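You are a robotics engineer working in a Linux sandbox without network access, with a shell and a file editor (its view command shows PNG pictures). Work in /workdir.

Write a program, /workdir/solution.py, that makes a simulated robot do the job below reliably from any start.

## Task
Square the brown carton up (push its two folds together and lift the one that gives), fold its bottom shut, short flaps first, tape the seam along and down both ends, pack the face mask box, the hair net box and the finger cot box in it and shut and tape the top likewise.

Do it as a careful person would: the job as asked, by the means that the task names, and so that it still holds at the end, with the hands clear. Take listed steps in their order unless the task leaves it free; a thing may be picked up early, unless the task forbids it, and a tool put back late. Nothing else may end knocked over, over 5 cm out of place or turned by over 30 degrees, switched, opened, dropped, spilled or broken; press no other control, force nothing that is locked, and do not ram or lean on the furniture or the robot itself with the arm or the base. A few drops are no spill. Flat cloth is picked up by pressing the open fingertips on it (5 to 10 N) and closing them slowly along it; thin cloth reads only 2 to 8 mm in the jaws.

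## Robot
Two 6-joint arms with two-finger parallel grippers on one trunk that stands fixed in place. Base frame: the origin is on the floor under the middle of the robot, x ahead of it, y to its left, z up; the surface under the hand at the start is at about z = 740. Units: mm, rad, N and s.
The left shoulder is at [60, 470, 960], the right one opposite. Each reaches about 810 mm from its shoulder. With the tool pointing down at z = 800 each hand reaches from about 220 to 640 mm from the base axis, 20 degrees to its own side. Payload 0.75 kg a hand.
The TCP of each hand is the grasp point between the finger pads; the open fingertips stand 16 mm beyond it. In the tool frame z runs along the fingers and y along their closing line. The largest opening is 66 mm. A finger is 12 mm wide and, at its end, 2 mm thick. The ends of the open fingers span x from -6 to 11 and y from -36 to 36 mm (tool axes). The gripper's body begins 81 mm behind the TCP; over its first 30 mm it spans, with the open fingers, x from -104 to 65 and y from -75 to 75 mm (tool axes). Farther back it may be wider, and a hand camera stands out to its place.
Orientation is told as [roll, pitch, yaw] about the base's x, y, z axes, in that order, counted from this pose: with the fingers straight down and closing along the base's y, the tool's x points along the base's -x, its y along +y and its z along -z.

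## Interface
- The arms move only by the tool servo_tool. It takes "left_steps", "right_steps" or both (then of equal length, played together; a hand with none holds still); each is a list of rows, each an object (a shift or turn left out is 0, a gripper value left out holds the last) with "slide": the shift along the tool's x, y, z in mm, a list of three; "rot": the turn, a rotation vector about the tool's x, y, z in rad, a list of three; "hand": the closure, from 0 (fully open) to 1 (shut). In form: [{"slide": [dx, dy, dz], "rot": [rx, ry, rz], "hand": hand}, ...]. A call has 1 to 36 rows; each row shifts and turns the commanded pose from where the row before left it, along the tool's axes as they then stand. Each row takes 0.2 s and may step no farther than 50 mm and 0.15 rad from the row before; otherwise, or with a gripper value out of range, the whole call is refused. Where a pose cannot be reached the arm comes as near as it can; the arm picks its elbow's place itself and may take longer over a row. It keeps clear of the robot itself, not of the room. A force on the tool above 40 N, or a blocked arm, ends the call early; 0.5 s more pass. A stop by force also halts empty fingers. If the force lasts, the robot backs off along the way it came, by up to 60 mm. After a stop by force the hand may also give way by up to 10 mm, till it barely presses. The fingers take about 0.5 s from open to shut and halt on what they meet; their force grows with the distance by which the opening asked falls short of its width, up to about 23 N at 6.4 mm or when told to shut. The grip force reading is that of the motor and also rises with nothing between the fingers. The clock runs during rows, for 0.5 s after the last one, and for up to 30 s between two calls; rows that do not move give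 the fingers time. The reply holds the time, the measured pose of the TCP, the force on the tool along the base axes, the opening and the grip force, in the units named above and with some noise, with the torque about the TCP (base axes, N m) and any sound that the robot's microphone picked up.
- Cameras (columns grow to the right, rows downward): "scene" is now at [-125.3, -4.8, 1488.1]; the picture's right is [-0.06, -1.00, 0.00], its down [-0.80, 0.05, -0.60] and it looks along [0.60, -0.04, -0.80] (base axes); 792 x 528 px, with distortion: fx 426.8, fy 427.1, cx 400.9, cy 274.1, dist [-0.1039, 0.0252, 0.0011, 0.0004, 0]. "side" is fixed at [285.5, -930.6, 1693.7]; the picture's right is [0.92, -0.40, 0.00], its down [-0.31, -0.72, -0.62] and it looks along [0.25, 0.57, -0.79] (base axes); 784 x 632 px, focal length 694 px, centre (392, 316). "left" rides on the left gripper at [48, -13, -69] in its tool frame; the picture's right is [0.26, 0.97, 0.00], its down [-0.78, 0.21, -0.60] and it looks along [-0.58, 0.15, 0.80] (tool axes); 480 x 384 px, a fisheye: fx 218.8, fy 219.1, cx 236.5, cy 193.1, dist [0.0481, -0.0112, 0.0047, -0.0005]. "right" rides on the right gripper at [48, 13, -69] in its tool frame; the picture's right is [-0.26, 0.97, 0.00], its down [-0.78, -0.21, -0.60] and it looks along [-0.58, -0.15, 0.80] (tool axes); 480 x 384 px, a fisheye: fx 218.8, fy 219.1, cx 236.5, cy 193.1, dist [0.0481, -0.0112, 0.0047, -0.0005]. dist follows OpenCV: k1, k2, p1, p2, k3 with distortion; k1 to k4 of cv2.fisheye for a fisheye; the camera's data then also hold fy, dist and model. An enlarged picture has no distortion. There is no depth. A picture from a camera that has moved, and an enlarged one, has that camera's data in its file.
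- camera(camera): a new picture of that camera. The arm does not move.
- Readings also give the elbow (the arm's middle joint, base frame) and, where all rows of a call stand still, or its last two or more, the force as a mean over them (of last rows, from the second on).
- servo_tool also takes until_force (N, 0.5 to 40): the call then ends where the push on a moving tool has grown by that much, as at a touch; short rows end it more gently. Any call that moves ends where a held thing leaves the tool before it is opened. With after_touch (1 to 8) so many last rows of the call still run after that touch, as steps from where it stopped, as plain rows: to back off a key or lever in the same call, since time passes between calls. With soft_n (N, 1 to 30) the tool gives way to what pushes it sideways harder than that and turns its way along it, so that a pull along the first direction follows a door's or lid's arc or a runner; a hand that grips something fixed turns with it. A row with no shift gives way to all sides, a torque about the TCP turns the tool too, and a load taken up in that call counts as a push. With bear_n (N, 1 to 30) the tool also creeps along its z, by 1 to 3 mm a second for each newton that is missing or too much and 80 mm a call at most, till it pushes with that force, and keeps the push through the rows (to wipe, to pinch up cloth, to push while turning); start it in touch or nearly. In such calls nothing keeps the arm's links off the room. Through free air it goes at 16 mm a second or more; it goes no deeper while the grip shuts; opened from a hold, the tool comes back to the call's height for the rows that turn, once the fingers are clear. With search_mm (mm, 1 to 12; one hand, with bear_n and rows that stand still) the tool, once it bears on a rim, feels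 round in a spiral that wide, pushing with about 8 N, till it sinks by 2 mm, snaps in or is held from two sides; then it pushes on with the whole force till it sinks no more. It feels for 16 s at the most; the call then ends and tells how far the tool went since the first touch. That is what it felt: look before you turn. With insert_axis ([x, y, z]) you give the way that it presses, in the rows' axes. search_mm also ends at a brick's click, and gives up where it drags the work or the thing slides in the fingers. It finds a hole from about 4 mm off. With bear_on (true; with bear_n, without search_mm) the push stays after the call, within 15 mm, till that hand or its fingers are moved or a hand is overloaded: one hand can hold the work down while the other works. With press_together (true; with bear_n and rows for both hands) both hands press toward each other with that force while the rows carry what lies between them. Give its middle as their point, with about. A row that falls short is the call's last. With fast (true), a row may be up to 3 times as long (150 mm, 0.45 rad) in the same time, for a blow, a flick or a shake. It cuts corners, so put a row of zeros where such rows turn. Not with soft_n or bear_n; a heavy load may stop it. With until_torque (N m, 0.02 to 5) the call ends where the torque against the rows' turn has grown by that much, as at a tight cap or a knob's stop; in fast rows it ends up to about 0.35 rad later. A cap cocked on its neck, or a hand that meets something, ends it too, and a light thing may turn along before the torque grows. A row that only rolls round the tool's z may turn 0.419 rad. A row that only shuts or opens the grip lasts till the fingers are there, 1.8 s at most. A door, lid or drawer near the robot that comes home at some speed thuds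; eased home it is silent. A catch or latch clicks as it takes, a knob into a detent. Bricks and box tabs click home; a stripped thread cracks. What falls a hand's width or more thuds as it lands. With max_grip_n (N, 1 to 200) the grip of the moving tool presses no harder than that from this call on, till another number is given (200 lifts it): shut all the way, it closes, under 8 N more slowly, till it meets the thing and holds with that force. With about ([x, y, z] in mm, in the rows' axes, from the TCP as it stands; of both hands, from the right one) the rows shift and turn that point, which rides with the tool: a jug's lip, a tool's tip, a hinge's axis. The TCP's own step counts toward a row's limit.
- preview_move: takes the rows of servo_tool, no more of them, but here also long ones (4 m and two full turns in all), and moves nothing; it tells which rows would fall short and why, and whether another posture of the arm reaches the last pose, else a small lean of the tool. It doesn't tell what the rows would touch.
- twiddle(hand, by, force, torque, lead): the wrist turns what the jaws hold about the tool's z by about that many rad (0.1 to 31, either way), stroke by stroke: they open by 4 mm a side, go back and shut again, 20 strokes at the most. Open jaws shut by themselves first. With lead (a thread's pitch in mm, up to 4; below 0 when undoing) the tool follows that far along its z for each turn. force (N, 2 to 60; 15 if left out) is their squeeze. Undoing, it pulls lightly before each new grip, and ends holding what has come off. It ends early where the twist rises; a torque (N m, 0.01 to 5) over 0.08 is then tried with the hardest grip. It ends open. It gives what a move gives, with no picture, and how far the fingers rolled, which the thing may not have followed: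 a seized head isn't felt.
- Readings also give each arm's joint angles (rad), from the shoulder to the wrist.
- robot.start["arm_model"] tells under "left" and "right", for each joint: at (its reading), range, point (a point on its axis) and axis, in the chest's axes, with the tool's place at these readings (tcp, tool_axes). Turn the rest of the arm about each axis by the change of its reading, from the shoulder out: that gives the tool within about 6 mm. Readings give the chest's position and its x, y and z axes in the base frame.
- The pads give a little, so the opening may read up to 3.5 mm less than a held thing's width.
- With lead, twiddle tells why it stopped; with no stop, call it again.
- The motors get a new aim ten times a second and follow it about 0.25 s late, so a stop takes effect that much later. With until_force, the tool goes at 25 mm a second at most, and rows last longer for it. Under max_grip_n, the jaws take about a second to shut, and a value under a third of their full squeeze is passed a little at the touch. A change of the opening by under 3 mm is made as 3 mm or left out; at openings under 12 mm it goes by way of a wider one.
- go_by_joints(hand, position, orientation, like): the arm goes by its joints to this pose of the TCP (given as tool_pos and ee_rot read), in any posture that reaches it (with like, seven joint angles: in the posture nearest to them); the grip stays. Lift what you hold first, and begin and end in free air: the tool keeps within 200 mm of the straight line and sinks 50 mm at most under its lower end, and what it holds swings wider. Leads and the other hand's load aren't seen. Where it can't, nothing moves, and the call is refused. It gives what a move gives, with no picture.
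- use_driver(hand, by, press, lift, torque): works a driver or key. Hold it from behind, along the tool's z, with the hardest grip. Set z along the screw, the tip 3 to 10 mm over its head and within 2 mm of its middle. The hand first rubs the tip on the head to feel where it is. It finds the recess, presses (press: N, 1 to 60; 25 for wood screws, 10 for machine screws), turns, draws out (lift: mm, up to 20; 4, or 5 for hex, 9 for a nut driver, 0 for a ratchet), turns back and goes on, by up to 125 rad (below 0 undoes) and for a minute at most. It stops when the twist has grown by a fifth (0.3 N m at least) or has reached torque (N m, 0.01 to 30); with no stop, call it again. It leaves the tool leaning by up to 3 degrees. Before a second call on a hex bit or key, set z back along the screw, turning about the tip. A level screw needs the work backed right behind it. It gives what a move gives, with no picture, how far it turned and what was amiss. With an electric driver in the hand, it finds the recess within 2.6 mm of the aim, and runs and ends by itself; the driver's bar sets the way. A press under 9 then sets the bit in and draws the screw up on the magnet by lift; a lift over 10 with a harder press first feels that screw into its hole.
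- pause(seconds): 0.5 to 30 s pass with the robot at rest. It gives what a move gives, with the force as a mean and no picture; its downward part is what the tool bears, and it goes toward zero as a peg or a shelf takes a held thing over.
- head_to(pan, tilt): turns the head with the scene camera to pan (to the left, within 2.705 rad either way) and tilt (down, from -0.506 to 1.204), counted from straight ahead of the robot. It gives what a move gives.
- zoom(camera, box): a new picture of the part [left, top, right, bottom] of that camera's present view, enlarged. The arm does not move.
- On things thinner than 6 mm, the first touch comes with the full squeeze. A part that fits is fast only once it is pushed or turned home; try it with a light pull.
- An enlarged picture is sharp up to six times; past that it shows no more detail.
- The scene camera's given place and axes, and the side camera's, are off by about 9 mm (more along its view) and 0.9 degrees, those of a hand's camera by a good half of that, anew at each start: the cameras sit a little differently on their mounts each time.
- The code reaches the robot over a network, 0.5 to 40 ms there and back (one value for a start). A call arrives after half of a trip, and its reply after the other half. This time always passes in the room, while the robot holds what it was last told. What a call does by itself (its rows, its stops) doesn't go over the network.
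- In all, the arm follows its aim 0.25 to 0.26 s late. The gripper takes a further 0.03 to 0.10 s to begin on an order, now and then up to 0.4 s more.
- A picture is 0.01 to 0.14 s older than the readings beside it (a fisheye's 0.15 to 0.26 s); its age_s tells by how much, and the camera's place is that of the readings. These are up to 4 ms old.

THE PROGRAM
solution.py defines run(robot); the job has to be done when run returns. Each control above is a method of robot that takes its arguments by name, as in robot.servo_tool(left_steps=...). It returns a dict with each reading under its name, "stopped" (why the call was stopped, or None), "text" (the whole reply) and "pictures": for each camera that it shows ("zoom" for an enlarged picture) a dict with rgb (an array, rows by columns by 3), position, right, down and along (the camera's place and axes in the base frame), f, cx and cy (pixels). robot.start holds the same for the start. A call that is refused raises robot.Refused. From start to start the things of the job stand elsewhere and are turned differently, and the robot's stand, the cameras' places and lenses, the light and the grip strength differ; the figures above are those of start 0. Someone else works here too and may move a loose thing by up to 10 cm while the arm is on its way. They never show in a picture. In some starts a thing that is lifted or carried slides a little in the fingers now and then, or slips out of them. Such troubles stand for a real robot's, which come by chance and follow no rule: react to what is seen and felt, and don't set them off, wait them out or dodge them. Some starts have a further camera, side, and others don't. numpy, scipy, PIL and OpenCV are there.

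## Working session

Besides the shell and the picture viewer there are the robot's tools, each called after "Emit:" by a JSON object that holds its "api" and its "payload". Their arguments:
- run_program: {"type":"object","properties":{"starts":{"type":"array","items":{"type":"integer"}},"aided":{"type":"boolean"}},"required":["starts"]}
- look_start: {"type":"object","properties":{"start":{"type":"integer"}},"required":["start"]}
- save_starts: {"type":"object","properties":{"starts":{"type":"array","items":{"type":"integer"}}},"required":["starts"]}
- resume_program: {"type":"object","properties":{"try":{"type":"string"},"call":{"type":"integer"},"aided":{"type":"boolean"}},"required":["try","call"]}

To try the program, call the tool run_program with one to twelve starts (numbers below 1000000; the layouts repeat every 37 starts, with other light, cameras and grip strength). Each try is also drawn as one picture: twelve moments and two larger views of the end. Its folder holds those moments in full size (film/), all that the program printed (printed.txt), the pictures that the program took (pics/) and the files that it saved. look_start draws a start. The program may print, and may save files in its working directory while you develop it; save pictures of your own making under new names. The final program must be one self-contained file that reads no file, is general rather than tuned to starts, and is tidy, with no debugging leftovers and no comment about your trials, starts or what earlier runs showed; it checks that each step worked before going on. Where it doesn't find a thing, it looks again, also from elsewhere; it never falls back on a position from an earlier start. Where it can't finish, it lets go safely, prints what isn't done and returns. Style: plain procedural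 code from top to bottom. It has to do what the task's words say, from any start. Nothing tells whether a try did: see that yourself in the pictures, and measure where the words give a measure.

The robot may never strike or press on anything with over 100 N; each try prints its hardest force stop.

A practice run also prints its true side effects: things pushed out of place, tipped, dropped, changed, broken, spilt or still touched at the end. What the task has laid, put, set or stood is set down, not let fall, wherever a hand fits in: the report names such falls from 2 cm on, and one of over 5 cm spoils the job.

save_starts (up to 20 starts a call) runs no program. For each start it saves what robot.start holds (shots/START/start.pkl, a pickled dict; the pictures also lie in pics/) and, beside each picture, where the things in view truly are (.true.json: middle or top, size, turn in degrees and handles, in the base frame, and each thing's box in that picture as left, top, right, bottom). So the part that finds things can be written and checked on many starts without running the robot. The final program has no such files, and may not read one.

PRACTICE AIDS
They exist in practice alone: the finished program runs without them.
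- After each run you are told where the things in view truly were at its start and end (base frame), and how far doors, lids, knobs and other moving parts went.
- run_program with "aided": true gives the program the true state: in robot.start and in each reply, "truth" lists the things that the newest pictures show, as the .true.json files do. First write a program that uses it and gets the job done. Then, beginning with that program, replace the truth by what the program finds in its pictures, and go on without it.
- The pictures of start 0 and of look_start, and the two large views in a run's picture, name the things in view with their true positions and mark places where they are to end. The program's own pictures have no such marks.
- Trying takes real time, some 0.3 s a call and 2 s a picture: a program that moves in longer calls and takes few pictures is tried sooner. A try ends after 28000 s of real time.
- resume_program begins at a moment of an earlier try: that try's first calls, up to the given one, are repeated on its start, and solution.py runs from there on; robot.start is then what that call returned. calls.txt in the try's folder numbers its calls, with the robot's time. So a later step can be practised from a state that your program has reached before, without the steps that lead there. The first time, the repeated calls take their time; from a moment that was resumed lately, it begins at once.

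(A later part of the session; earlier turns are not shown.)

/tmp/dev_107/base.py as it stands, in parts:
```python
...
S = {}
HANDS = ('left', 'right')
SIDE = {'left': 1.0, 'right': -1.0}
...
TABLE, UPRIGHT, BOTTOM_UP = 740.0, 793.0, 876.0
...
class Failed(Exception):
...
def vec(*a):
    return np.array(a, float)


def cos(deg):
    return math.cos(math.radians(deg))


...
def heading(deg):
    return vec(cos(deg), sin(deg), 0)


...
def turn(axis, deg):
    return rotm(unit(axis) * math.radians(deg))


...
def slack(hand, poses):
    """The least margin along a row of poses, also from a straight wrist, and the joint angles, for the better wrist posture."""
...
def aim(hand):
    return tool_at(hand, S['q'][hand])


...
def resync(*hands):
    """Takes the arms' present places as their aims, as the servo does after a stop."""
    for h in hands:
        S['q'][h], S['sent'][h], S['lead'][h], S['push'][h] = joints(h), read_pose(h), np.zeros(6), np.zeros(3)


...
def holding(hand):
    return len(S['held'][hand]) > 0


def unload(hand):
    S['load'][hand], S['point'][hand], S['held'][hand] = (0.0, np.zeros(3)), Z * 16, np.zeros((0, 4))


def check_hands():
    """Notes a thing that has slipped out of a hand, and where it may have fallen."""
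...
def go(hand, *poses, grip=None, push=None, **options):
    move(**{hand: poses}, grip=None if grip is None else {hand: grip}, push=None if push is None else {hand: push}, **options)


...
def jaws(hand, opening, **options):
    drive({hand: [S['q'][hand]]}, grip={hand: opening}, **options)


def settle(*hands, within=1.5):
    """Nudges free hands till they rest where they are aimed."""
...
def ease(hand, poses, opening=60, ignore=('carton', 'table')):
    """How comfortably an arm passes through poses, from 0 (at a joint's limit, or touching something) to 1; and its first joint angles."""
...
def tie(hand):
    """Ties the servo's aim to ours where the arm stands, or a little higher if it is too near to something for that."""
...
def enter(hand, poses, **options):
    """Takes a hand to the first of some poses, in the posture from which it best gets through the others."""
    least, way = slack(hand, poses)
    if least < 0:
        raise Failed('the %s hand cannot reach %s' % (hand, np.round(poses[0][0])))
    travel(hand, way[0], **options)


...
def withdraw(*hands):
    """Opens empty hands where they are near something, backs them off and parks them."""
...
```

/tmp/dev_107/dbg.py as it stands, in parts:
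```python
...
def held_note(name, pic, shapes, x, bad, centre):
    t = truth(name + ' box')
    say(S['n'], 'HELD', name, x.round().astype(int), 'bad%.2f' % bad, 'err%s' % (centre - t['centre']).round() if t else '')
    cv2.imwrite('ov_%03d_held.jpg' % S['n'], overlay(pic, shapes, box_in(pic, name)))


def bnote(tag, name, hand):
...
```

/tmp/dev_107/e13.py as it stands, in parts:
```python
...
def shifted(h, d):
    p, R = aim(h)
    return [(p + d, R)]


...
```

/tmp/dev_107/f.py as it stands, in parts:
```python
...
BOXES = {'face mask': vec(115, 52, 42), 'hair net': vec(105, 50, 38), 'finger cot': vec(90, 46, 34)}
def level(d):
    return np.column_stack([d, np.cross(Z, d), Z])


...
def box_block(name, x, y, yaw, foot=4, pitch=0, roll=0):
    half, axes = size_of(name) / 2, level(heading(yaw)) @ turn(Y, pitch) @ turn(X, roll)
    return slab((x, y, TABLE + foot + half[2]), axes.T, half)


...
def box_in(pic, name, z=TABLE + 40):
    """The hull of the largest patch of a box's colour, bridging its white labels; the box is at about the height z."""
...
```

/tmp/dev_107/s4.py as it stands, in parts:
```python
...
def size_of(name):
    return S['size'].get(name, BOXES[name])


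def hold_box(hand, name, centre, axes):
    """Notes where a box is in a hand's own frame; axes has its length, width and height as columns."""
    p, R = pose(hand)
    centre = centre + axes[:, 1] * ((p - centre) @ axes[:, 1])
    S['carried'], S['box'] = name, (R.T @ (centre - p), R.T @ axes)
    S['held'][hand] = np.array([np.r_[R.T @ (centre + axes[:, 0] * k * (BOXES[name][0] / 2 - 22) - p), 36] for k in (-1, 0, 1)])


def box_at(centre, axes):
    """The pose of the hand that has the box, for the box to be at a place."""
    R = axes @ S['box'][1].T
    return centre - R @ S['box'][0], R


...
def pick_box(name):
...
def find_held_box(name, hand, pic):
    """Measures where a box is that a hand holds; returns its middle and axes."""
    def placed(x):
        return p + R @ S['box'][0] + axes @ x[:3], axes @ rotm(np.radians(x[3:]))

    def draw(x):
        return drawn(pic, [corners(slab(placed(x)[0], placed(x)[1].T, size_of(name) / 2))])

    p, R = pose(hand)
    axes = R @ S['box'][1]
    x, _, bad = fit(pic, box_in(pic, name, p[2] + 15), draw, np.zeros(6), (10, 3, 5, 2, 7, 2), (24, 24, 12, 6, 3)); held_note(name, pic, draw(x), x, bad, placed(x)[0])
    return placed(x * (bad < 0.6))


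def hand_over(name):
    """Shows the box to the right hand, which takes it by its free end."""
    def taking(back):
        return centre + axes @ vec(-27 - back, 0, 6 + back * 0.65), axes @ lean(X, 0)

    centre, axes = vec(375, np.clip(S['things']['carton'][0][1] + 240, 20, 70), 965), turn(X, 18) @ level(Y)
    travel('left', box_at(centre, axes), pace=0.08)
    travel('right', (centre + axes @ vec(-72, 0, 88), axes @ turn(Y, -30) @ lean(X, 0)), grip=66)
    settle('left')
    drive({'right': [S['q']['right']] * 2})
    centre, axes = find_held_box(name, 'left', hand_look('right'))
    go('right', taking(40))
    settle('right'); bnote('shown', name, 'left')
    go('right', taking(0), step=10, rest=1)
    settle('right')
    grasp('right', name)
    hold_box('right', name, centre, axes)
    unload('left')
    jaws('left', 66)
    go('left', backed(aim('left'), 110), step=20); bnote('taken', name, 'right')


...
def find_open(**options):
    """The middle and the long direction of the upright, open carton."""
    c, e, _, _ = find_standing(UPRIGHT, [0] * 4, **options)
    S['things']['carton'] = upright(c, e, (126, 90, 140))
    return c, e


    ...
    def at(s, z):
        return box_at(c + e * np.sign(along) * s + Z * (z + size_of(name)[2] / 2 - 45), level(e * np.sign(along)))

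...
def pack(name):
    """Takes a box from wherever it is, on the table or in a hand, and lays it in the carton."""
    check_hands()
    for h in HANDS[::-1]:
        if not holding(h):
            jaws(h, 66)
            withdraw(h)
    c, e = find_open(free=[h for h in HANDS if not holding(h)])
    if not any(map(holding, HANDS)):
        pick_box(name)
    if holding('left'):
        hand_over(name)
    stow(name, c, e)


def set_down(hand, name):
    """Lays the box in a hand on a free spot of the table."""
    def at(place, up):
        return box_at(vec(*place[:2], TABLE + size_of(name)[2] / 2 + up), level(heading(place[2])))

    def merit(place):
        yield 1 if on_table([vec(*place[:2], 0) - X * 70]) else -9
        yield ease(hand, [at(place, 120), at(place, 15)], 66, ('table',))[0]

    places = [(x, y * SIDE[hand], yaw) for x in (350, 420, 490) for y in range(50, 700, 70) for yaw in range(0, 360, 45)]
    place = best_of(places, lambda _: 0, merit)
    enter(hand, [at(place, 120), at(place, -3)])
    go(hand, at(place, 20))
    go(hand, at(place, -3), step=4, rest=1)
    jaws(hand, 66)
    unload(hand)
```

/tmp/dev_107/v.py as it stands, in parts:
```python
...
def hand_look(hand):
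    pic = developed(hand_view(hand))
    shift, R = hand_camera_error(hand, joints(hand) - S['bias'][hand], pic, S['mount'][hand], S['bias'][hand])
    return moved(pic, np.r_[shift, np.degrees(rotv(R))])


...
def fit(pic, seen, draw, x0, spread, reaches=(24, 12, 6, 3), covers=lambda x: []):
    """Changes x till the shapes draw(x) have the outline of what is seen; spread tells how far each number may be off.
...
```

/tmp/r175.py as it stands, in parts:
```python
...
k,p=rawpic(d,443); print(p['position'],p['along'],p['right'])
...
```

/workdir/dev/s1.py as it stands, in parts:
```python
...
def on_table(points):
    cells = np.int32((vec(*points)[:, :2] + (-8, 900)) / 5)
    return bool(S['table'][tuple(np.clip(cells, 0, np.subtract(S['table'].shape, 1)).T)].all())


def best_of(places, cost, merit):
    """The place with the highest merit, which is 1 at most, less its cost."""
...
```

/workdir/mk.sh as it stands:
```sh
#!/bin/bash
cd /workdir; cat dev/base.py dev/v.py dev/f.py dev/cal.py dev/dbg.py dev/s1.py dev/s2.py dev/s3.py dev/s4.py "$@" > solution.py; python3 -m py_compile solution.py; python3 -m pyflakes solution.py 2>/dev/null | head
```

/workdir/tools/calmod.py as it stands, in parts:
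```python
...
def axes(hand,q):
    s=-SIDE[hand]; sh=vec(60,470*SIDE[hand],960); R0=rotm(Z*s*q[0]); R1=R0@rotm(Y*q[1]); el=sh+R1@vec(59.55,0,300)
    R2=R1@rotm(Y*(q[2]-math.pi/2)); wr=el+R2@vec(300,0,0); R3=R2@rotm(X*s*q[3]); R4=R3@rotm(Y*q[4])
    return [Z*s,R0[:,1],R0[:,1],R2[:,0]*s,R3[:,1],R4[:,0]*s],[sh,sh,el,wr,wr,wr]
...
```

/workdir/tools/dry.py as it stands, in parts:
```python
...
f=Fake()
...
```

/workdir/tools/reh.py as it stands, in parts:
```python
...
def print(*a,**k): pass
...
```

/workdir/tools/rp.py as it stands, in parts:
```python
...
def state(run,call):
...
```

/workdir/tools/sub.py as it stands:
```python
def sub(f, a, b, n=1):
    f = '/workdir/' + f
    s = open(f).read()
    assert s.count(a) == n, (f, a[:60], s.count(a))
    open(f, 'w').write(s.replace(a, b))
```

```bash
cd /workdir; cat > /tmp/e1.py <<'E'
exec(open('/workdir/tools/sub.py').read())
sub('dev/s4.py','''    """Measures where a box is that a hand holds; returns its middle and axes."""''','''    """Measures where a box is that a hand holds; returns its middle and axes. It may have swung down between the fingers."""''')
sub('dev/s4.py','''    x, _, bad = fit(pic, box_in(pic, name, p[2] + 15), draw, np.zeros(6), (10, 3, 5, 2, 7, 2), (24, 24, 12, 6, 3)); held_note(name, pic, draw(x), x, bad, placed(x)[0])
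    return placed(x * (bad < 0.6))
''','''    seen, grip = box_in(pic, name, p[2] + 15), -S['box'][1].T @ S['box'][0]
    guesses = [vec(*grip - turn(Y, swing) @ grip, 0, swing, 0) for swing in (0, -20, -40)]
    fits = [fit(pic, seen, draw, guess, (10, 3, 5, 2, 7, 2), (24, 24, 12, 6, 3)) for guess in guesses]
    x, _, bad = min(fits, key=lambda f: f[2] + abs(f[0][4]) / 300); held_note(name, pic, draw(x), x, bad, placed(x)[0])
    return placed(x * (bad < 0.6))
''')
sub('dev/s4.py','''    centre, axes = find_held_box(name, 'left', hand_look('right'))
''','''    length, (centre, axes) = axes[:, 0], find_held_box(name, 'left', hand_look('right'))
    if axes[:, 0] @ length < np.cos(np.radians(16)):
        hold_box('left', name, centre, axes)
        raise Failed('the %s box has swung in the hand' % name)
''')
sub('dev/s4.py','''    """Takes a box from wherever it is, on the table or in a hand, and lays it in the carton."""
    check_hands()
    for h in HANDS[::-1]:
        if not holding(h):
            jaws(h, 66)
            withdraw(h)
    c, e = find_open(free=[h for h in HANDS if not holding(h)])
    if not any(map(holding, HANDS)):
        pick_box(name)
''','''    """Takes a box from wherever it is and lays it in the carton. One that the left hand could not hand over is picked up afresh."""
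    check_hands()
    for h in HANDS[::-1]:
        if h == 'left' and holding(h):
            set_down(h, name)
        if not holding(h):
            jaws(h, 66)
            withdraw(h)
    c, e = find_open(free=[h for h in HANDS if not holding(h)])
    if not holding('right'):
        pick_box(name)
''')
sub('dev/s4.py','''    place = best_of(places, lambda _: 0, merit)
    enter(hand, [at(place, 120), at(place, -3)])''','''    place = vec(*best_of(places, lambda place: abs(place[1]) / 3000, merit))
    enter(hand, [at(place, 120), at(place, -3)])''')
sub('dev/s4.py','''    go(hand, at(place, -3), step=4, rest=1)
    jaws(hand, 66)
    unload(hand)
''','''    go(hand, at(place, -3), step=4, rest=1)
    jaws(hand, 66)
    unload(hand)
    S['place'][name + ' box'], S['things'][name] = place, box_block(name, *place, 0)
''')
E
python3 /tmp/e1.py; cat > /tmp/x1.py <<'E'
LAST_STAGE=6
PATCH = """S['stage'] = 5
if 'DRY' not in globals():
    for h in HANDS:
        resync(h); S['loose'].add(h); tie(h)
    try:
        hand_over('face mask')
    except Failed as why:
        print('patch:', why)"""
E
sed -n '/^def skipped/,/^def /p' dev/dbg.py; python3 tools/res.py 108_start175 442 dev/t1.py /tmp/x1.py 2>&1 | tail -5 | cut -c1-200
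```

```text
def skipped(k):
    if not S['first'] <= k <= LAST_STAGE:
        return True
    say(S.get('n', 0), 'MARK', k)
    S['stage'] = k


def fail_note(why):
dry ok 33 calls 60 s
108_start175 442
```

Emit:
{"api": "resume_program", "payload": {"try": "107_start175", "call": 432, "aided": true}}

```text
start 175: the program ran to its end; ended at 808 s after 71 calls; force stops 0; side effects: box masks is still touched; picture: runs/109_start175/film.png
truly, at the start (base frame, mm): brown carton middle [384.0, -169.0, 742.0], turned -55.0 degrees; face mask box middle [321.0, 186.0, 765.0], turned 66.0 degrees; brown carton inside top [348.0, -195.0, 828.0], turned -55.0 degrees; hair net box middle [402.0, 151.0, 763.0], turned 66.0 degrees; finger cot box middle [480.0, 116.0, 761.0], turned 66.0 degrees; order tray middle [402.0, 151.0, 745.0], turned 66.0 degrees; brown carton back wall middle [482.0, -308.0, 752.0], turned to 178.0 degrees (shut 90.0, open 0.0); brown carton back bottom flap middle [405.0, -362.0, 752.0], turned to 0.0 degrees (shut 90.0, open 0.0); brown carton right bottom flap middle [428.0, -389.0, 745.0], turned to -0.0 degrees (shut 90.0, open 0.0); brown carton back top flap middle [559.0, -254.0, 752.0], turned to 0.0 degrees (shut 90.0, open 0.0); red tape gun middle [353.0, -517.0, 769.0], turned -7.0 degrees; brown carton left top flap middle [438.0, -89.0, 749.0], turned to 0.0 degrees (shut 90.0, open 0.0); brown carton front bottom flap middle [307.0, -223.0, 742.0], turned to 0.0 degrees (shut 90.0, open 0.0); brown carton left wall middle [364.0, -140.0, 749.0], turned to 2.0 degrees (shut 90.0, open 0.0); brown carton front top flap middle [461.0, -115.0, 742.0], turned to 0.0 degrees (shut 90.0, open 0.0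); brown carton left bottom flap middle [290.0, -192.0, 749.0], turned to 0.0 degrees (shut 90.0, open 0.0)
truly, at the end (base frame, mm): brown carton middle [455.0, -156.0, 792.0], turned -67.0 degrees; face mask box middle [374.0, 62.0, 1000.0], turned 88.0 degrees; brown carton inside top [375.0, -190.0, 748.0], turned -67.0 degrees; hair net box middle [402.0, 151.0, 763.0], turned 66.0 degrees; finger cot box middle [480.0, 116.0, 761.0], turned 66.0 degrees; brown carton left top flap middle [329.0, -82.0, 882.0], turned to -0.0 degrees (shut 90.0, open 0.0); brown carton front top flap middle [454.0, -157.0, 886.0], turned to 1.2 degrees (shut 90.0, open 0.0); brown carton left wall middle [329.0, -82.0, 792.0], turned to 87.7 degrees (shut 90.0, open 0.0); red tape gun middle [354.0, -566.0, 769.0], turned 0.0 degrees; order tray middle [402.0, 151.0, 745.0], turned 66.0 degrees; brown carton right top flap middle [425.0, -305.0, 882.0], turned to 0.2 degrees (shut 90.0, open 0.0); brown carton back top flap middle [298.0, -231.0, 886.0], turned to 0.2 degrees (shut 90.0, open 0.0); brown carton left bottom flap middle [347.0, -121.0, 746.0], turned to 89.9 degrees (shut 90.0, open 0.0); brown carton right wall middle [425.0, -305.0, 792.0], turned to 87.7 degrees (shut 90.0, open 0.0); brown carton front bottom flap middle [415.0, -173.0, 742.0], turned to 90.2 degrees (shut 90.0, open 0.0); brown carton back wall middle [298.0, -231.0, 792.0], turned to 92.3 degrees (shut 90.0, open 0.0)
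truly, parts that move: brown carton back wall turns from 90 (shut) to 0 (open) degrees: 178 at the start, 65.1 to 178 on the way, 92.3 at the end; brown carton back bottom flap turns from 90 (shut) to 0 (open) degrees: 0 at the start, -2.6 to 90.3 on the way, 90.2 at the end; brown carton right bottom flap turns from 90 (shut) to 0 (open) degrees: -0 at the start, -0 to 111 on the way, 89.9 at the end; brown carton back top flap turns from 90 (shut) to 0 (open) degrees: 0 at the start, -0.4 to 2.2 on the way, 0.2 at the end; brown carton left top flap turns from 90 (shut) to 0 (open) degrees: 0 at the start, 0 to 0 on the way, -0 at the end; brown carton front bottom flap turns from 90 (shut) to 0 (open) degrees: 0 at the start, -1.5 to 90.3 on the way, 90.2 at the end; brown carton left wall turns from 90 (shut) to 0 (open) degrees: 2 at the start, 2 to 114.9 on the way, 87.7 at the end; brown carton front top flap turns from 90 (shut) to 0 (open) degrees: 0 at the start, -0.9 to 2.8 on the way, 1.2 at the end
patch: the face mask box was missed
Once more, because the face mask box has swung in the hand
Once more, because the left hand cannot reach [445.  75. 882.]
Once more, because the left hand cannot reach [445.  75. 882.]
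Once more, because the left hand cannot reach [445.  75. 882.]
Once more, because the left hand cannot reach [445.  75. 882.]
Stopped, because the left hand cannot reach [445.  75. 882.]
The left hand is not clear: the left hand cannot reach [445.  75. 882.]
Not done: packing the face mask box, packing the hair net box, packing the finger cot box, folding its top shut, taping its top, taking the hands away
```

```bash
cd /workdir; grep -v '^ *$' runs/109_start175/notes.txt | cut -c1-220 | head -40; ls runs/109_start175/*.jpg | head -20
```

```text
454 HELD face mask [0 0 0 0 0 0] bad0.96 err[55. -139. 203.]
459 shown b[321 186 765] in[217 -55 114] c[377 -194 792] yaw-67 sh8 F[2 -2 -1] w66
462 gripped b[321 186 765] in[96 -55 243] c[377 -194 792] yaw-67 sh8 F[-3 -4 0] w0
462 MARK 6
471 SEEN carton [374 -193 -67 92 0 0 0 2] bad0.01 d0.6 c[376 -193 792] yaw-66 sh88 B-/90/-/- T-/0/-/0
473 SEEN hair net box [401 151 66 3 0 0] bad0.02 d0.6 err[-1. 0.]
475 SEEN finger cot box [480 116 66 3 0 0] bad0.02 d0.8 err[-0. 0.]
477 SEEN face mask box [318 188 27 4 0 -2] bad0.93 d6.5 err[-3. 2.]
481 SEEN face mask box wide [322 188 66 1 0 0] bad0.02 d1.2 err[1. 2.]
grips [-9. -9. 1. 1. 1. 1. 1. 1.]
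grips [-9. -9. 1. 1. 1. 1. 1. 1.]
485 SEEN face mask box left [322 184 66 5 0 0] bad0.04 d0.6 err[1. -2.]
aside [0. 0. 0.]
490 gripped b[323 186 765] in[-12 0 24] c[377 -194 792] yaw-67 sh8 F[-2 1 2] w51
491 lifted b[322 186 844] in[-12 -1 24] c[377 -194 792] yaw-67 sh8 F[2 -1 -3] w51
498 HELD face mask [2 1 -19 0 -40 0] bad0.16 err[-1. -6. 11.]
498 AGAIN the face mask box has swung in the hand
502 AGAIN the left hand cannot reach [445. 75. 882.]
504 AGAIN the left hand cannot reach [445. 75. 882.]
506 AGAIN the left hand cannot reach [445. 75. 882.]
508 AGAIN the left hand cannot reach [445. 75. 882.]
510 FAILED the left hand cannot reach [445. 75. 882.]
runs/109_start175/ov_454_held.jpg
runs/109_start175/ov_471_carton.jpg
runs/109_start175/ov_473_hair.jpg
runs/109_start175/ov_475_finger.jpg
runs/109_start175/ov_477_face.jpg
runs/109_start175/ov_481_face.jpg
runs/109_start175/ov_485_face.jpg
runs/109_start175/ov_498_held.jpg
```

```bash
cd /workdir; for f in ease enter on_table; do sed -n "/^def $f(/,/^def /p" dev/base.py dev/s1.py dev/f.py dev/v.py| head -n -1 | sed '/^$/d'; done; cat > /tmp/d1.py <<'E'
exec(open('/workdir/tools/rp.py').read())
os.chdir('/tmp')
state('109_start175',498)
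print([t for t in S['truth'] if 'face' in t['name']])
state('109_start175',501)
print(S['box'], S['held'], list(S['things']))
name='face mask'; hand='left'
def at(place, up):
    return box_at(vec(*place[:2], TABLE + size_of(name)[2] / 2 + up), level(heading(place[2])))
for x in (350,420,490):
  for y in range(50,700,70):
    print(x,y,on_table([vec(x,y,0)-X*70]),[round(float(ease(hand,[at((x,y,yaw),120),at((x,y,yaw),15)],66,('table',))[0]),1) for yaw in range(0,360,45)])
E
python3 /tmp/d1.py
```

```text
def ease(hand, poses, opening=60, ignore=('carton', 'table')):
    """How comfortably an arm passes through poses, from 0 (at a joint's limit, or touching something) to 1; and its first joint angles."""
    least, way = slack(hand, poses)
    if least < 0:
        return least, None
    B = np.array([balls(hand, q, opening)[:-3] for q in way])
    gap = gap_to(np.vstack(B), [block for name, block in S['things'].items() if name not in ignore])
    return min(1, least / 0.2, (gap + 4) / 24, (body_gap(np.vstack(B[:, -7:])) + 4) / 16,
               (B[:, 8:, 2] - B[:, 8:, 3] - TABLE).min() / 15), way[0]
def enter(hand, poses, **options):
    """Takes a hand to the first of some poses, in the posture from which it best gets through the others."""
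    least, way = slack(hand, poses)
    if least < 0:
        raise Failed('the %s hand cannot reach %s' % (hand, np.round(poses[0][0])))
    travel(hand, way[0], **options)
def on_table(points):
    cells = np.int32((vec(*points)[:, :2] + (-8, 900)) / 5)
    return bool(S['table'][tuple(np.clip(cells, 0, np.subtract(S['table'].shape, 1)).T)].all())
[{'name': 'face mask box', 'centre': [376.0, 61.0, 937.0], 'size': [115.0, 52.0, 42.0], 'yaw': 89.0, 'tilt': 48, 'foot_top_z': [880.0, 994.0]}]
(array([ 2.17, -0.1 , 34.69]), array([[-0.05,  0.  , -1.  ],
       [ 0.  , -1.  , -0.  ],
       [-1.  , -0.  ,  0.05]])) {'left': array([[ 3.77, -0.21, 70.15, 36.  ],
       [ 2.17, -0.1 , 34.69, 36.  ],
       [ 0.57,  0.  , -0.78, 36.  ]]), 'right': array([], shape=(0, 4), dtype=float64)} ['table', 'stand', 'mast', 'back', 'carton', 'hair net', 'finger cot', 'tray', 'gun', 'gun handle', 'gun nose']
350 50 True [-9.0, -1.8, -2.3, -2.3, -5.6, -0.2, -9.0, -9.0]
350 120 False [-9.0, -2.0, -2.3, -0.0, -5.5, -3.5, -9.0, -9.0]
350 190 False [-0.2, -2.1, -2.3, -0.2, -5.4, -2.4, -0.2, -9.0]
350 260 True [-0.3, -2.2, -2.3, -0.3, -5.3, -2.3, -0.1, -0.4]
350 330 False [-0.3, -2.2, -2.3, -0.0, -5.3, -2.3, -2.0, -0.4]
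350 400 False [-0.3, -2.1, -2.3, -2.3, -0.1, -2.3, -2.3, -0.2]
350 470 False [-0.3, -0.1, -2.3, -2.3, -0.7, -2.3, -2.3, -0.1]
350 540 False [-0.3, -0.2, -2.3, -2.3, -0.1, -2.3, -2.3, -2.1]
350 610 False [-0.3, -0.4, -2.0, -2.3, -5.3, -0.0, -2.3, -2.2]
350 680 False [-0.3, -0.4, -0.1, -2.3, -4.8, -0.3, -2.3, -2.2]
420 50 True [-9.0, -0.1, -2.3, -2.3, -2.3, -0.3, -9.0, -9.0]
420 120 False [-9.0, -0.0, -2.3, -2.3, -2.3, -1.7, -9.0, -9.0]
420 190 True [-9.0, -1.8, -2.3, -2.3, -2.3, -2.0, -9.0, -9.0]
420 260 False [-9.0, -1.6, -2.3, -0.0, -2.3, -2.3, -0.1, -9.0]
420 330 False [-9.0, -0.0, -2.3, -2.3, -0.0, -2.3, -1.6, -9.0]
420 400 False [-9.0, -0.1, -2.3, -2.3, -0.2, -2.3, -2.1, -0.3]
420 470 False [-0.4, -0.3, -2.3, -2.3, -0.3, -2.3, -2.3, -0.3]
420 540 False [-9.0, -0.3, -2.1, -2.3, -0.3, -2.3, -2.3, -0.1]
420 610 False [-9.0, -9.0, -1.6, -2.3, -0.0, -2.3, -2.3, -0.0]
420 680 False [-9.0, -9.0, -0.1, -2.3, -2.3, -0.0, -2.3, -1.6]
490 50 True [-9.0, -9.0, -2.2, -2.3, -2.2, -9.0, -9.0, -9.0]
490 120 True [-9.0, -0.3, -2.3, -2.3, -2.3, -0.1, -9.0, -9.0]
490 190 False [-9.0, -0.2, -2.3, -2.3, -2.3, -1.8, -9.0, -9.0]
490 260 True [-9.0, -0.2, -2.3, -2.3, -2.3, -2.2, -0.4, -9.0]
490 330 False [-9.0, -0.2, -2.3, -2.3, -2.3, -2.3, -0.1, -9.0]
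490 400 False [-9.0, -0.2, -2.2, -2.3, -0.0, -2.3, -1.6, -9.0]
490 470 False [-9.0, -9.0, -2.0, -2.3, -0.1, -2.3, -2.0, -9.0]
490 540 False [-9.0, -9.0, -1.6, -2.3, -0.0, -2.3, -2.2, -0.2]
490 610 False [-9.0, -9.0, -0.1, -2.3, -2.3, -2.3, -2.3, -0.2]
490 680 False [-9.0, -9.0, -0.3, -2.2, -2.3, -2.3, -2.3, -0.2]
```

```bash
cd /workdir; cat > /tmp/e2.py <<'E'
exec(open('/workdir/tools/sub.py').read())
sub('dev/s4.py','''        hold_box('left', name, centre, axes)
        raise Failed('the %s box has swung in the hand' % name)
''','''        raise Failed('the %s box has swung in the hand' % name)
''')
sub('dev/s4.py','''    go(hand, at(place, 20))
    go(hand, at(place, -3), step=4, rest=1)
''','''    go(hand, at(place, 70))
    go(hand, at(place, -3), step=4, rest=1)
''')
sub('dev/s4.py','''    """Lays the box in a hand on a free spot of the table."""''','''    """Lays the box in a hand on a free spot of the table, which turns it level again if it has swung."""''')
E
python3 /tmp/e2.py; cat > /tmp/x1.py <<'E'
LAST_STAGE=6
PATCH = """S['stage'] = 5"""
E
sed -n '1,3p;50,58p' runs/109_start175/calls.txt;  grep -n camera runs/109_start175/calls.txt | tail -4; python3 tools/res.py 109_start175 498 dev/t1.py /tmp/x1.py 2>&1 | tail -5 | cut -c1-200
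```

```text
1 0.8 s go_by_joints
2 4.1 s servo_tool
3 4.8 s go_by_joints
50 94.3 s zoom
51 94.5 s zoom
52 94.7 s zoom
53 94.8 s zoom
54 94.9 s zoom
55 95.1 s zoom
56 95.3 s zoom
57 95.4 s zoom
58 95.6 s zoom
388:388 639.6 s camera
444:444 726.5 s camera
475:475 764.2 s camera
488:488 784.5 s camera
dry ok 33 calls 60 s
109_start175 498
```

Emit:
{"api": "resume_program", "payload": {"try": "109_start175", "call": 488, "aided": true}}

```text
start 175: the program ran to its end; ended at 810 s after 17 calls; force stops 0; side effects: box masks is still touched; picture: runs/110_start175/film.png
truly, at the start (base frame, mm): brown carton middle [384.0, -169.0, 742.0], turned -55.0 degrees; face mask box middle [321.0, 186.0, 765.0], turned 66.0 degrees; brown carton inside top [348.0, -195.0, 828.0], turned -55.0 degrees; hair net box middle [402.0, 151.0, 763.0], turned 66.0 degrees; finger cot box middle [480.0, 116.0, 761.0], turned 66.0 degrees; order tray middle [402.0, 151.0, 745.0], turned 66.0 degrees; brown carton back wall middle [482.0, -308.0, 752.0], turned to 178.0 degrees (shut 90.0, open 0.0); brown carton back bottom flap middle [405.0, -362.0, 752.0], turned to 0.0 degrees (shut 90.0, open 0.0); brown carton right bottom flap middle [428.0, -389.0, 745.0], turned to -0.0 degrees (shut 90.0, open 0.0); brown carton back top flap middle [559.0, -254.0, 752.0], turned to 0.0 degrees (shut 90.0, open 0.0); red tape gun middle [353.0, -517.0, 769.0], turned -7.0 degrees; brown carton left top flap middle [438.0, -89.0, 749.0], turned to 0.0 degrees (shut 90.0, open 0.0); brown carton front bottom flap middle [307.0, -223.0, 742.0], turned to 0.0 degrees (shut 90.0, open 0.0); brown carton left wall middle [364.0, -140.0, 749.0], turned to 2.0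 degrees (shut 90.0, open 0.0); brown carton front top flap middle [461.0, -115.0, 742.0], turned to 0.0 degrees (shut 90.0, open 0.0); brown carton left bottom flap middle [290.0, -192.0, 749.0], turned to 0.0 degrees (shut 90.0, open 0.0)
truly, at the end (base frame, mm): brown carton middle [455.0, -156.0, 792.0], turned -67.0 degrees; face mask box middle [374.0, 50.0, 1027.0], turned 89.0 degrees; brown carton inside top [375.0, -190.0, 748.0], turned -67.0 degrees; hair net box middle [402.0, 151.0, 763.0], turned 66.0 degrees; finger cot box middle [480.0, 116.0, 761.0], turned 66.0 degrees; brown carton left top flap middle [329.0, -82.0, 882.0], turned to -0.0 degrees (shut 90.0, open 0.0); brown carton front top flap middle [454.0, -157.0, 886.0], turned to 1.2 degrees (shut 90.0, open 0.0); brown carton left wall middle [329.0, -82.0, 792.0], turned to 87.7 degrees (shut 90.0, open 0.0); red tape gun middle [354.0, -566.0, 769.0], turned 0.0 degrees; order tray middle [402.0, 151.0, 745.0], turned 66.0 degrees; brown carton right top flap middle [425.0, -305.0, 882.0], turned to 0.2 degrees (shut 90.0, open 0.0); brown carton back top flap middle [298.0, -231.0, 886.0], turned to 0.2 degrees (shut 90.0, open 0.0); brown carton left bottom flap middle [347.0, -121.0, 746.0], turned to 89.9 degrees (shut 90.0, open 0.0); brown carton right wall middle [425.0, -305.0, 792.0], turned to 87.7 degrees (shut 90.0, open 0.0); brown carton front bottom flap middle [415.0, -173.0, 742.0], turned to 90.2 degrees (shut 90.0, open 0.0); brown carton back wall middle [298.0, -231.0, 792.0], turned to 92.3 degrees (shut 90.0, open 0.0)
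truly, parts that move: brown carton back wall turns from 90 (shut) to 0 (open) degrees: 178 at the start, 92.3 to 178 on the way, 92.3 at the end; brown carton back bottom flap turns from 90 (shut) to 0 (open) degrees: 0 at the start, 0 to 90.2 on the way, 90.2 at the end; brown carton right bottom flap turns from 90 (shut) to 0 (open) degrees: -0 at the start, -0 to 89.9 on the way, 89.9 at the end; brown carton back top flap turns from 90 (shut) to 0 (open) degrees: 0 at the start, 0 to 0.2 on the way, 0.2 at the end; brown carton left top flap turns from 90 (shut) to 0 (open) degrees: 0 at the start, 0 to 0 on the way, -0 at the end; brown carton front bottom flap turns from 90 (shut) to 0 (open) degrees: 0 at the start, 0 to 90.2 on the way, 90.2 at the end; brown carton left wall turns from 90 (shut) to 0 (open) degrees: 2 at the start, 2 to 87.7 on the way, 87.7 at the end; brown carton front top flap turns from 90 (shut) to 0 (open) degrees: 0 at the start, 0 to 1.2 on the way, 1.2 at the end
Once more, because the left hand cannot reach [448. 190. 885.]
Once more, because the left hand cannot reach [448. 190. 885.]
Once more, because the left hand cannot reach [448. 190. 885.]
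Once more, because the left hand cannot reach [448. 190. 885.]
Once more, because the left hand cannot reach [448. 190. 885.]
Stopped, because the left hand cannot reach [448. 190. 885.]
The left hand is not clear: the left hand cannot reach [448. 190. 885.]
Not done: packing the face mask box, packing the hair net box, packing the finger cot box, folding its top shut, taping its top, taking the hands away
```

```bash
cd /workdir; sed -i "s/^state('109_start175',501)/state('110_start175',500)/; s/range(50,700,70)/range(50,400,70)/" /tmp/d1.py; cat >> /tmp/d1.py <<'E'
print(S['things']['table'],S['things']['tray'])
im=np.uint8(S['table'])*255; print(im.shape); cv2.imwrite('/workdir/view/m.png',cv2.resize(im[::-1,::-1],None,fx=2,fy=2,interpolation=0))
E
python3 /tmp/d1.py; sed -n '/^def map_table/,/^def /p' dev/*.py;  sed -n '/^def slack/,/^def /p' dev/base.py
```

```text
[{'name': 'face mask box', 'centre': [376.0, 61.0, 937.0], 'size': [115.0, 52.0, 42.0], 'yaw': 89.0, 'tilt': 48, 'foot_top_z': [880.0, 994.0]}]
(array([-14.09,   0.  ,  24.66]), array([[ 0.61, -0.  , -0.79],
       [-0.  , -1.  ,  0.  ],
       [-0.79, -0.  , -0.61]])) {'left': array([[-35.73,   0.02,  52.8 ,  36.  ],
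       [-14.09,   0.  ,  24.66,  36.  ],
       [  7.55,  -0.02,  -3.48,  36.  ]]), 'right': array([], shape=(0, 4), dtype=float64)} ['table', 'stand', 'mast', 'back', 'carton', 'hair net', 'finger cot', 'tray', 'gun', 'gun handle', 'gun nose']
350 50 True [-0.5, -0.3, -0.3, -0.1, -0.9, -0.3, -9.0, -9.0]
350 120 False [-1.5, -1.5, -1.0, -1.0, -1.6, -1.5, -0.0, -9.0]
350 190 False [-1.1, -0.3, -0.4, -1.2, -1.1, -0.3, -0.4, -0.1]
350 260 True [-0.3, -0.3, -0.3, -0.3, -0.9, -0.3, -0.3, -0.3]
350 330 False [0.0, 0.0, 0.0, 0.0, -0.9, 0.0, 0.0, 0.0]
420 50 True [-9.0, -1.0, -0.5, -0.5, -0.3, -1.0, -9.0, -9.0]
420 120 False [-9.0, -1.3, -1.6, -1.6, -1.6, -1.3, -0.1, -9.0]
420 190 True [-0.0, -1.5, -1.6, -1.5, -1.5, -1.5, -1.6, -9.0]
420 260 False [-0.0, -0.3, -0.4, -0.2, -0.3, -0.3, -0.4, -0.2]
420 330 False [-0.0, 0.0, 0.0, 0.0, 0.0, 0.0, -0.1, -0.0]
490 50 True [-9.0, -0.6, -1.4, -1.4, -0.6, -0.5, -9.0, -9.0]
490 120 True [-9.0, -1.5, -1.4, -1.4, -1.4, -1.4, -9.0, -9.0]
490 190 False [-9.0, -0.9, -1.4, -0.8, -0.9, -0.9, -1.3, -9.0]
490 260 True [-9.0, -0.1, -0.1, 0.0, 0.0, -0.1, -0.1, -9.0]
490 330 False [-0.0, 0.0, 0.0, 0.0, 0.0, 0.0, 0.0, -0.0]
(array([500.,   0., 640.]), array([[1., 0., 0.],
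       [0., 1., 0.],
       [0., 0., 1.]]), array([ 900., 1500.,  100.])) (array([397.26, 153.83, 745.5 ]), array([[ 0.41,  0.91,  0.  ],
       [-0.91,  0.41,  0.  ],
       [ 0.  ,  0.  ,  1.  ]]), array([ 85. , 145. ,   5.5]))
(180, 300)
def map_table():
    """Notes which spots belong to the table's top, which is paler than the floor beyond its edges."""
    pic = look(WHOLE_TABLE)
    S['table'] = cv2.medianBlur(np.uint8(sampled(pic, pic['light'], table_grid(np.arange(0, 900, 5), np.arange(-900, 600, 5))) > 0.56), 7)


def on_table(points):
def slack(hand, poses):
    """The least margin along a row of poses, also from a straight wrist, and the joint angles, for the better wrist posture."""
    best, poses = (-9.0, []), [in_reach(hand, pose) for pose in poses]
    for k in (9, -9):
        way = [vec(0, 0, 0, 0, k, 0)]
        for pose in poses:
            way.append(arm_joints(hand, *pose, way[-1]))
            if way[-1] is None:
                return best
        way = np.unwrap(way[1:], axis=0)
        bend = way[:, 4] * np.exp(1j * way[:, 3])
        least = min(*map(margin, way), np.abs(np.linspace(bend, np.r_[bend[1:], bend[-1]], 9)).min())
        if least > best[0]:
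            best = (least, way)
    return best


def sag(hand, q):
```

View /workdir/view/m.png

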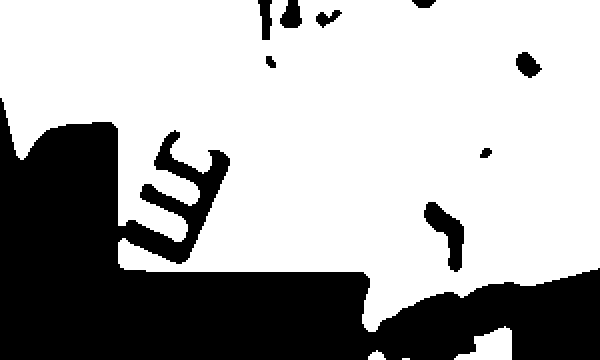

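View /workdir/runs/107_start175/film.png

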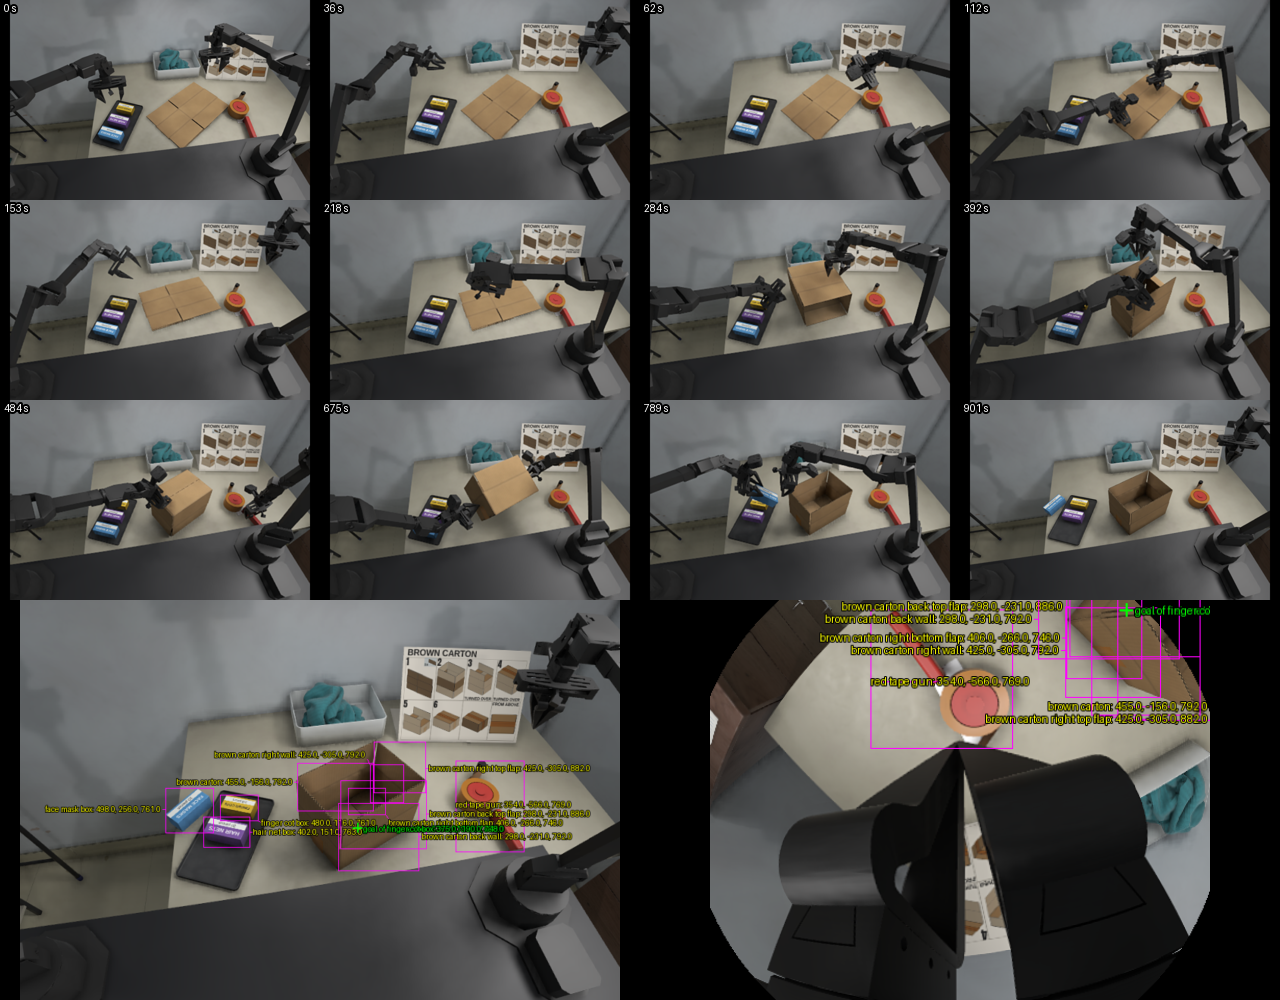

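```bash
cd /workdir; python3 - <<'E'
s=open('/workdir/dev/s4.py').read()
i=s.index('def set_down')
s=s[:i]+'''def set_down(hand, name):
    """Lays the box in a hand back where it lay, or else on a free spot of the table; one that has swung turns level again on it."""
    def at(place, up):
        return box_at(vec(*place[:2], TABLE + size_of(name)[2] / 2 + up), level(heading(place[2])))

    def merit(place):
        yield 1 if place in back or on_table([vec(*place[:2], 0) + side * 60 for side in (-X, -Y, Y)]) else -9
        yield slack(hand, [at(place, 120), at(place, 0)])[0] / 0.02
        ignore, keen = (('table', 'tray', *BOXES), 10) if place in back else (('table',), 1)
        yield ease(hand, [at(place, 120), at(place, 30)], 66, ignore)[0] * keen

    back = [tuple(S['place'][name + ' box'] + Z * half_turn) for half_turn in (0, 180)]
    places = [(x, y * SIDE[hand], yaw) for x in range(320, 561, 60) for y in range(50, 700, 50) for yaw in range(0, 360, 45)]
    place = vec(*best_of(back + places, lambda place: 0.5 * (place not in back), merit)); say('set down at', place, back[0])
    enter(hand, [at(place, 120), at(place, 0)])
    settle(hand)
    go(hand, at(place, 70))
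    go(hand, at(place, 0), step=4, rest=1); bnote('set', name, hand)
    jaws(hand, 66)
    unload(hand)
    S['place'][name + ' box'], S['things'][name] = place, box_block(name, *place)
    go(hand, shifted(aim(hand), Z * 70), step=15)
'''
open('/workdir/dev/s4.py','w').write(s)
E
grep -n "S\['place'\]" dev/*.py | cut -c1-170 | head -30; python3 tools/res.py 109_start175 498 dev/t1.py /tmp/x1.py 2>&1 | tail -5 | cut -c1-200; SHOW=set,AGAIN,FAILED python3 tools/dry.py 109_start175 498 | tail
```

```text
dev/base.py:300:            S['place'][S['carried'] + ' box' * (S['carried'] in BOXES)] = pose(h)[0] * (1, 1, 0)
dev/cal.py:47:        flat, batch = S['place']['carton'], views[-1][4] + 1 if views else 0
dev/e31.py:16:    S['place']['tape gun'] = place
dev/e31.py:19:    print(S['place']['tape gun'])
dev/e33.py:15:        S['things'].update(gun_blocks(ground)); S['place']['tape gun'] = ground
dev/f.py:91:    rng, there, found = np.random.default_rng(len(S['place'])), balls(other, S['q'][other]), [S['q'][hand]]
dev/f.py:111:    known = name in S['place']
dev/f.py:112:    x0 = np.r_[S['place'].get(name, (420, -150, 0)), rest]
dev/f.py:131:            S['place'][name], S['picture'] = x[:3], pic
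dev/f.py:137:    S['place']['carton'], S['things']['carton'] = place, upright((*place[:2], TABLE), heading(place[2]), (207, 137, 14 + S['gape']))
dev/f.py:146:    new = 'carton' not in S['place']
dev/f.py:155:            S['place']['carton'] = x[:3] + Z * 180
dev/s1.py:111:        return pressing(hand, spots[hand], x, z, x if turning else S['place']['carton'])
dev/s1.py:120:    here, most = S['place']['carton'], vec(15, 15, 35)
dev/s1.py:127:             lambda c, e: [travel(h, on(h, S['place']['carton'], 60 + S['gape']), grip=0) for h in spots])
dev/s1.py:128:    start = S['place']['carton']
dev/s1.py:146:        goal, shift = squaring_place(S['place']['carton'], c2, e2)
dev/s1.py:147:        if np.abs(place_change(S['place']['carton'], goal) / (6, 6, 2.5)).max() < 1:
dev/s1.py:262:    S['things']['carton'], S['place']['carton'] = upright(c, e, (128, 137, 90)), vec(*c[:2], azimuth(e))
dev/s1.py:341:    S['things']['carton'], S['place']['carton'] = upright(vec(*c2[:2], BOTTOM_UP), e2, (126, 90, 137)), vec(*c2[:2], azimuth(e2))
dev/s3.py:111:        enter('right', [backed(over_gun(S['place']['tape gun']), mm) for mm in (90, 0)], grip=56, rest=2)
dev/s3.py:115:        place = S['place']['tape gun']
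dev/s3.py:142:    S['place']['tape gun'] = vec(*place)
dev/s3.py:181:        if np.linalg.norm(place_change(S['place']['tape gun'], place) * (1, 1, 2)) < 25:
dev/s4.py:18:        return np.linalg.norm(place_change(S['place']['tape gun'], place) * (1, 1, 2)) / 1500
dev/s4.py:29:    place = best_of([S['place']['tape gun']] + places, cost, merit); plan_note('gun', place, cost, merit)
dev/s4.py:42:    S['things']['carton'], S['place']['carton'] = upright(vec(*c2[:2], UPRIGHT), e2, (126, 90, 140)), vec(*c2[:2], azimuth(e2))
dev/s4.py:206:    S['place'][name + ' box'] = vec(*(c + e * along)[:2], azimuth(e))
dev/s4.py:243:    back = [tuple(S['place'][name + ' box'] + Z * half_turn) for half_turn in (0, 180)]
dev/s4.py:252:    S['place'][name + ' box'], S['things'][name] = place, box_block(name, *place)
dry ok 33 calls 60 s
109_start175 498
dry ok 33 calls 60 s
```

Emit:
{"api": "resume_program", "payload": {"try": "109_start175", "call": 488, "aided": true}}

```text
start 175: the program ran to its end; ended at 873 s after 61 calls; force stops 0; side effects: none; picture: runs/111_start175/film.png
truly, at the start (base frame, mm): brown carton middle [384.0, -169.0, 742.0], turned -55.0 degrees; face mask box middle [321.0, 186.0, 765.0], turned 66.0 degrees; brown carton inside top [348.0, -195.0, 828.0], turned -55.0 degrees; hair net box middle [402.0, 151.0, 763.0], turned 66.0 degrees; finger cot box middle [480.0, 116.0, 761.0], turned 66.0 degrees; order tray middle [402.0, 151.0, 745.0], turned 66.0 degrees; brown carton back wall middle [482.0, -308.0, 752.0], turned to 178.0 degrees (shut 90.0, open 0.0); brown carton back bottom flap middle [405.0, -362.0, 752.0], turned to 0.0 degrees (shut 90.0, open 0.0); brown carton right bottom flap middle [428.0,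 -389.0, 745.0], turned to -0.0 degrees (shut 90.0, open 0.0); brown carton back top flap middle [559.0, -254.0, 752.0], turned to 0.0 degrees (shut 90.0, open 0.0); red tape gun middle [353.0, -517.0, 769.0], turned -7.0 degrees; brown carton left top flap middle [438.0, -89.0, 749.0], turned to 0.0 degrees (shut 90.0, open 0.0); brown carton front bottom flap middle [307.0, -223.0, 742.0], turned to 0.0 degrees (shut 90.0, open 0.0); brown carton left wall middle [364.0, -140.0, 749.0], turned to 2.0 degrees (shut 90.0, open 0.0); brown carton front top flap middle [461.0, -115.0, 742.0], turned to 0.0 degrees (shut 90.0, open 0.0); brown carton left bottom flap middle [290.0, -192.0, 749.0], turned to 0.0 degrees (shut 90.0, open 0.0)
truly, at the end (base frame, mm): brown carton middle [455.0, -156.0, 792.0], turned -67.0 degrees; face mask box middle [356.0, -145.0, 768.0], turned 113.0 degrees; brown carton inside top [375.0, -190.0, 748.0], turned -67.0 degrees; hair net box middle [402.0, 151.0, 763.0], turned 66.0 degrees; finger cot box middle [481.0, 116.0, 761.0], turned 66.0 degrees; brown carton back top flap middle [298.0, -231.0, 886.0], turned to 0.2 degrees (shut 90.0, open 0.0); brown carton front top flap middle [454.0, -157.0, 886.0], turned to 1.2 degrees (shut 90.0, open 0.0); brown carton left top flap middle [329.0, -82.0, 882.0], turned to -0.0 degrees (shut 90.0, open 0.0); brown carton right top flap middle [425.0, -305.0, 882.0], turned to 0.2 degrees (shut 90.0, open 0.0); brown carton back wall middle [298.0, -231.0, 792.0], turned to 92.3 degrees (shut 90.0, open 0.0); brown carton left wall middle [329.0, -82.0, 792.0], turned to 87.7 degrees (shut 90.0, open 0.0); brown carton right wall middle [425.0, -305.0, 792.0], turned to 87.7 degrees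 (shut 90.0, open 0.0); brown carton left bottom flap middle [347.0, -121.0, 746.0], turned to 89.9 degrees (shut 90.0, open 0.0); brown carton back bottom flap middle [338.0, -214.0, 742.0], turned to 90.2 degrees (shut 90.0, open 0.0); brown carton front bottom flap middle [415.0, -173.0, 742.0], turned to 90.2 degrees (shut 90.0, open 0.0); brown carton right bottom flap middle [406.0, -266.0, 746.0], turned to 89.9 degrees (shut 90.0, open 0.0)
truly, parts that move: brown carton back wall turns from 90 (shut) to 0 (open) degrees: 178 at the start, 92.3 to 178 on the way, 92.3 at the end; brown carton back bottom flap turns from 90 (shut) to 0 (open) degrees: 0 at the start, 0 to 90.2 on the way, 90.2 at the end; brown carton right bottom flap turns from 90 (shut) to 0 (open) degrees: -0 at the start, -0 to 89.9 on the way, 89.9 at the end; brown carton back top flap turns from 90 (shut) to 0 (open) degrees: 0 at the start, 0 to 0.2 on the way, 0.2 at the end; brown carton left top flap turns from 90 (shut) to 0 (open) degrees: 0 at the start, 0 to 0 on the way, -0 at the end; brown carton front bottom flap turns from 90 (shut) to 0 (open) degrees: 0 at the start, 0 to 90.2 on the way, 90.2 at the end; brown carton left wall turns from 90 (shut) to 0 (open) degrees: 2 at the start, 2 to 87.7 on the way, 87.7 at the end; brown carton front top flap turns from 90 (shut) to 0 (open) degrees: 0 at the start, 0 to 1.2 on the way, 1.2 at the end
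The carton is packed and taped shut.
```

```bash
cd /workdir; cut -c1-150 runs/111_start175/notes.txt | grep -v SEEN | head -24
```

```text
498 MARK 6
set down at [322.32459459 183.78793216 66.09657795] (np.float64(322.32459458917515), np.float64(183.78793216451368), np.float64(66.09657795436706))
509 set b[323 186 765] in[-12 -1 24] c[377 -194 792] yaw-67 sh8 F[-4 5 10] w51
grips [-9. -9. 1. 1. 1. 1. 1. 1.]
grips [-9. -9. 1. 1. 1. 1. 1. 1.]
aside [0. 0. 0.]
531 gripped b[325 184 765] in[-11 -1 26] c[377 -194 792] yaw-67 sh8 F[-3 2 3] w51
532 lifted b[324 185 842] in[-11 -1 25] c[377 -194 792] yaw-67 sh8 F[3 -1 -4] w51
540 HELD face mask [3 1 1 0 1 -1] bad0.11 err[-0. -0. 1.]
543 shown b[376 49 965] in[-10 -1 25] c[377 -194 792] yaw-67 sh8 F[2 -3 -2] w51
547 gripped b[376 50 966] in[27 1 5] c[377 -194 792] yaw-67 sh8 F[-4 -5 0] w51
549 taken b[376 50 966] in[27 1 5] c[377 -194 792] yaw-67 sh8 F[-3 -4 -1] w51
554 over b[360 -154 901] in[27 2 3] c[377 -194 792] yaw-67 sh8 F[0 0 1] w51
555 in b[356 -144 787] in[26 1 1] c[377 -194 792] yaw-67 sh8 F[1 0 1] w51
556 down b[356 -145 770] in[27 2 3] c[377 -194 792] yaw-67 sh8 F[0 0 2] w51
558 left b[356 -145 768] in[38 6 202] c[377 -194 792] yaw-67 sh8 F[0 0 -2] w66
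559 HELD face mask [100] bad0.00 err[-2. 0. 22.]
```

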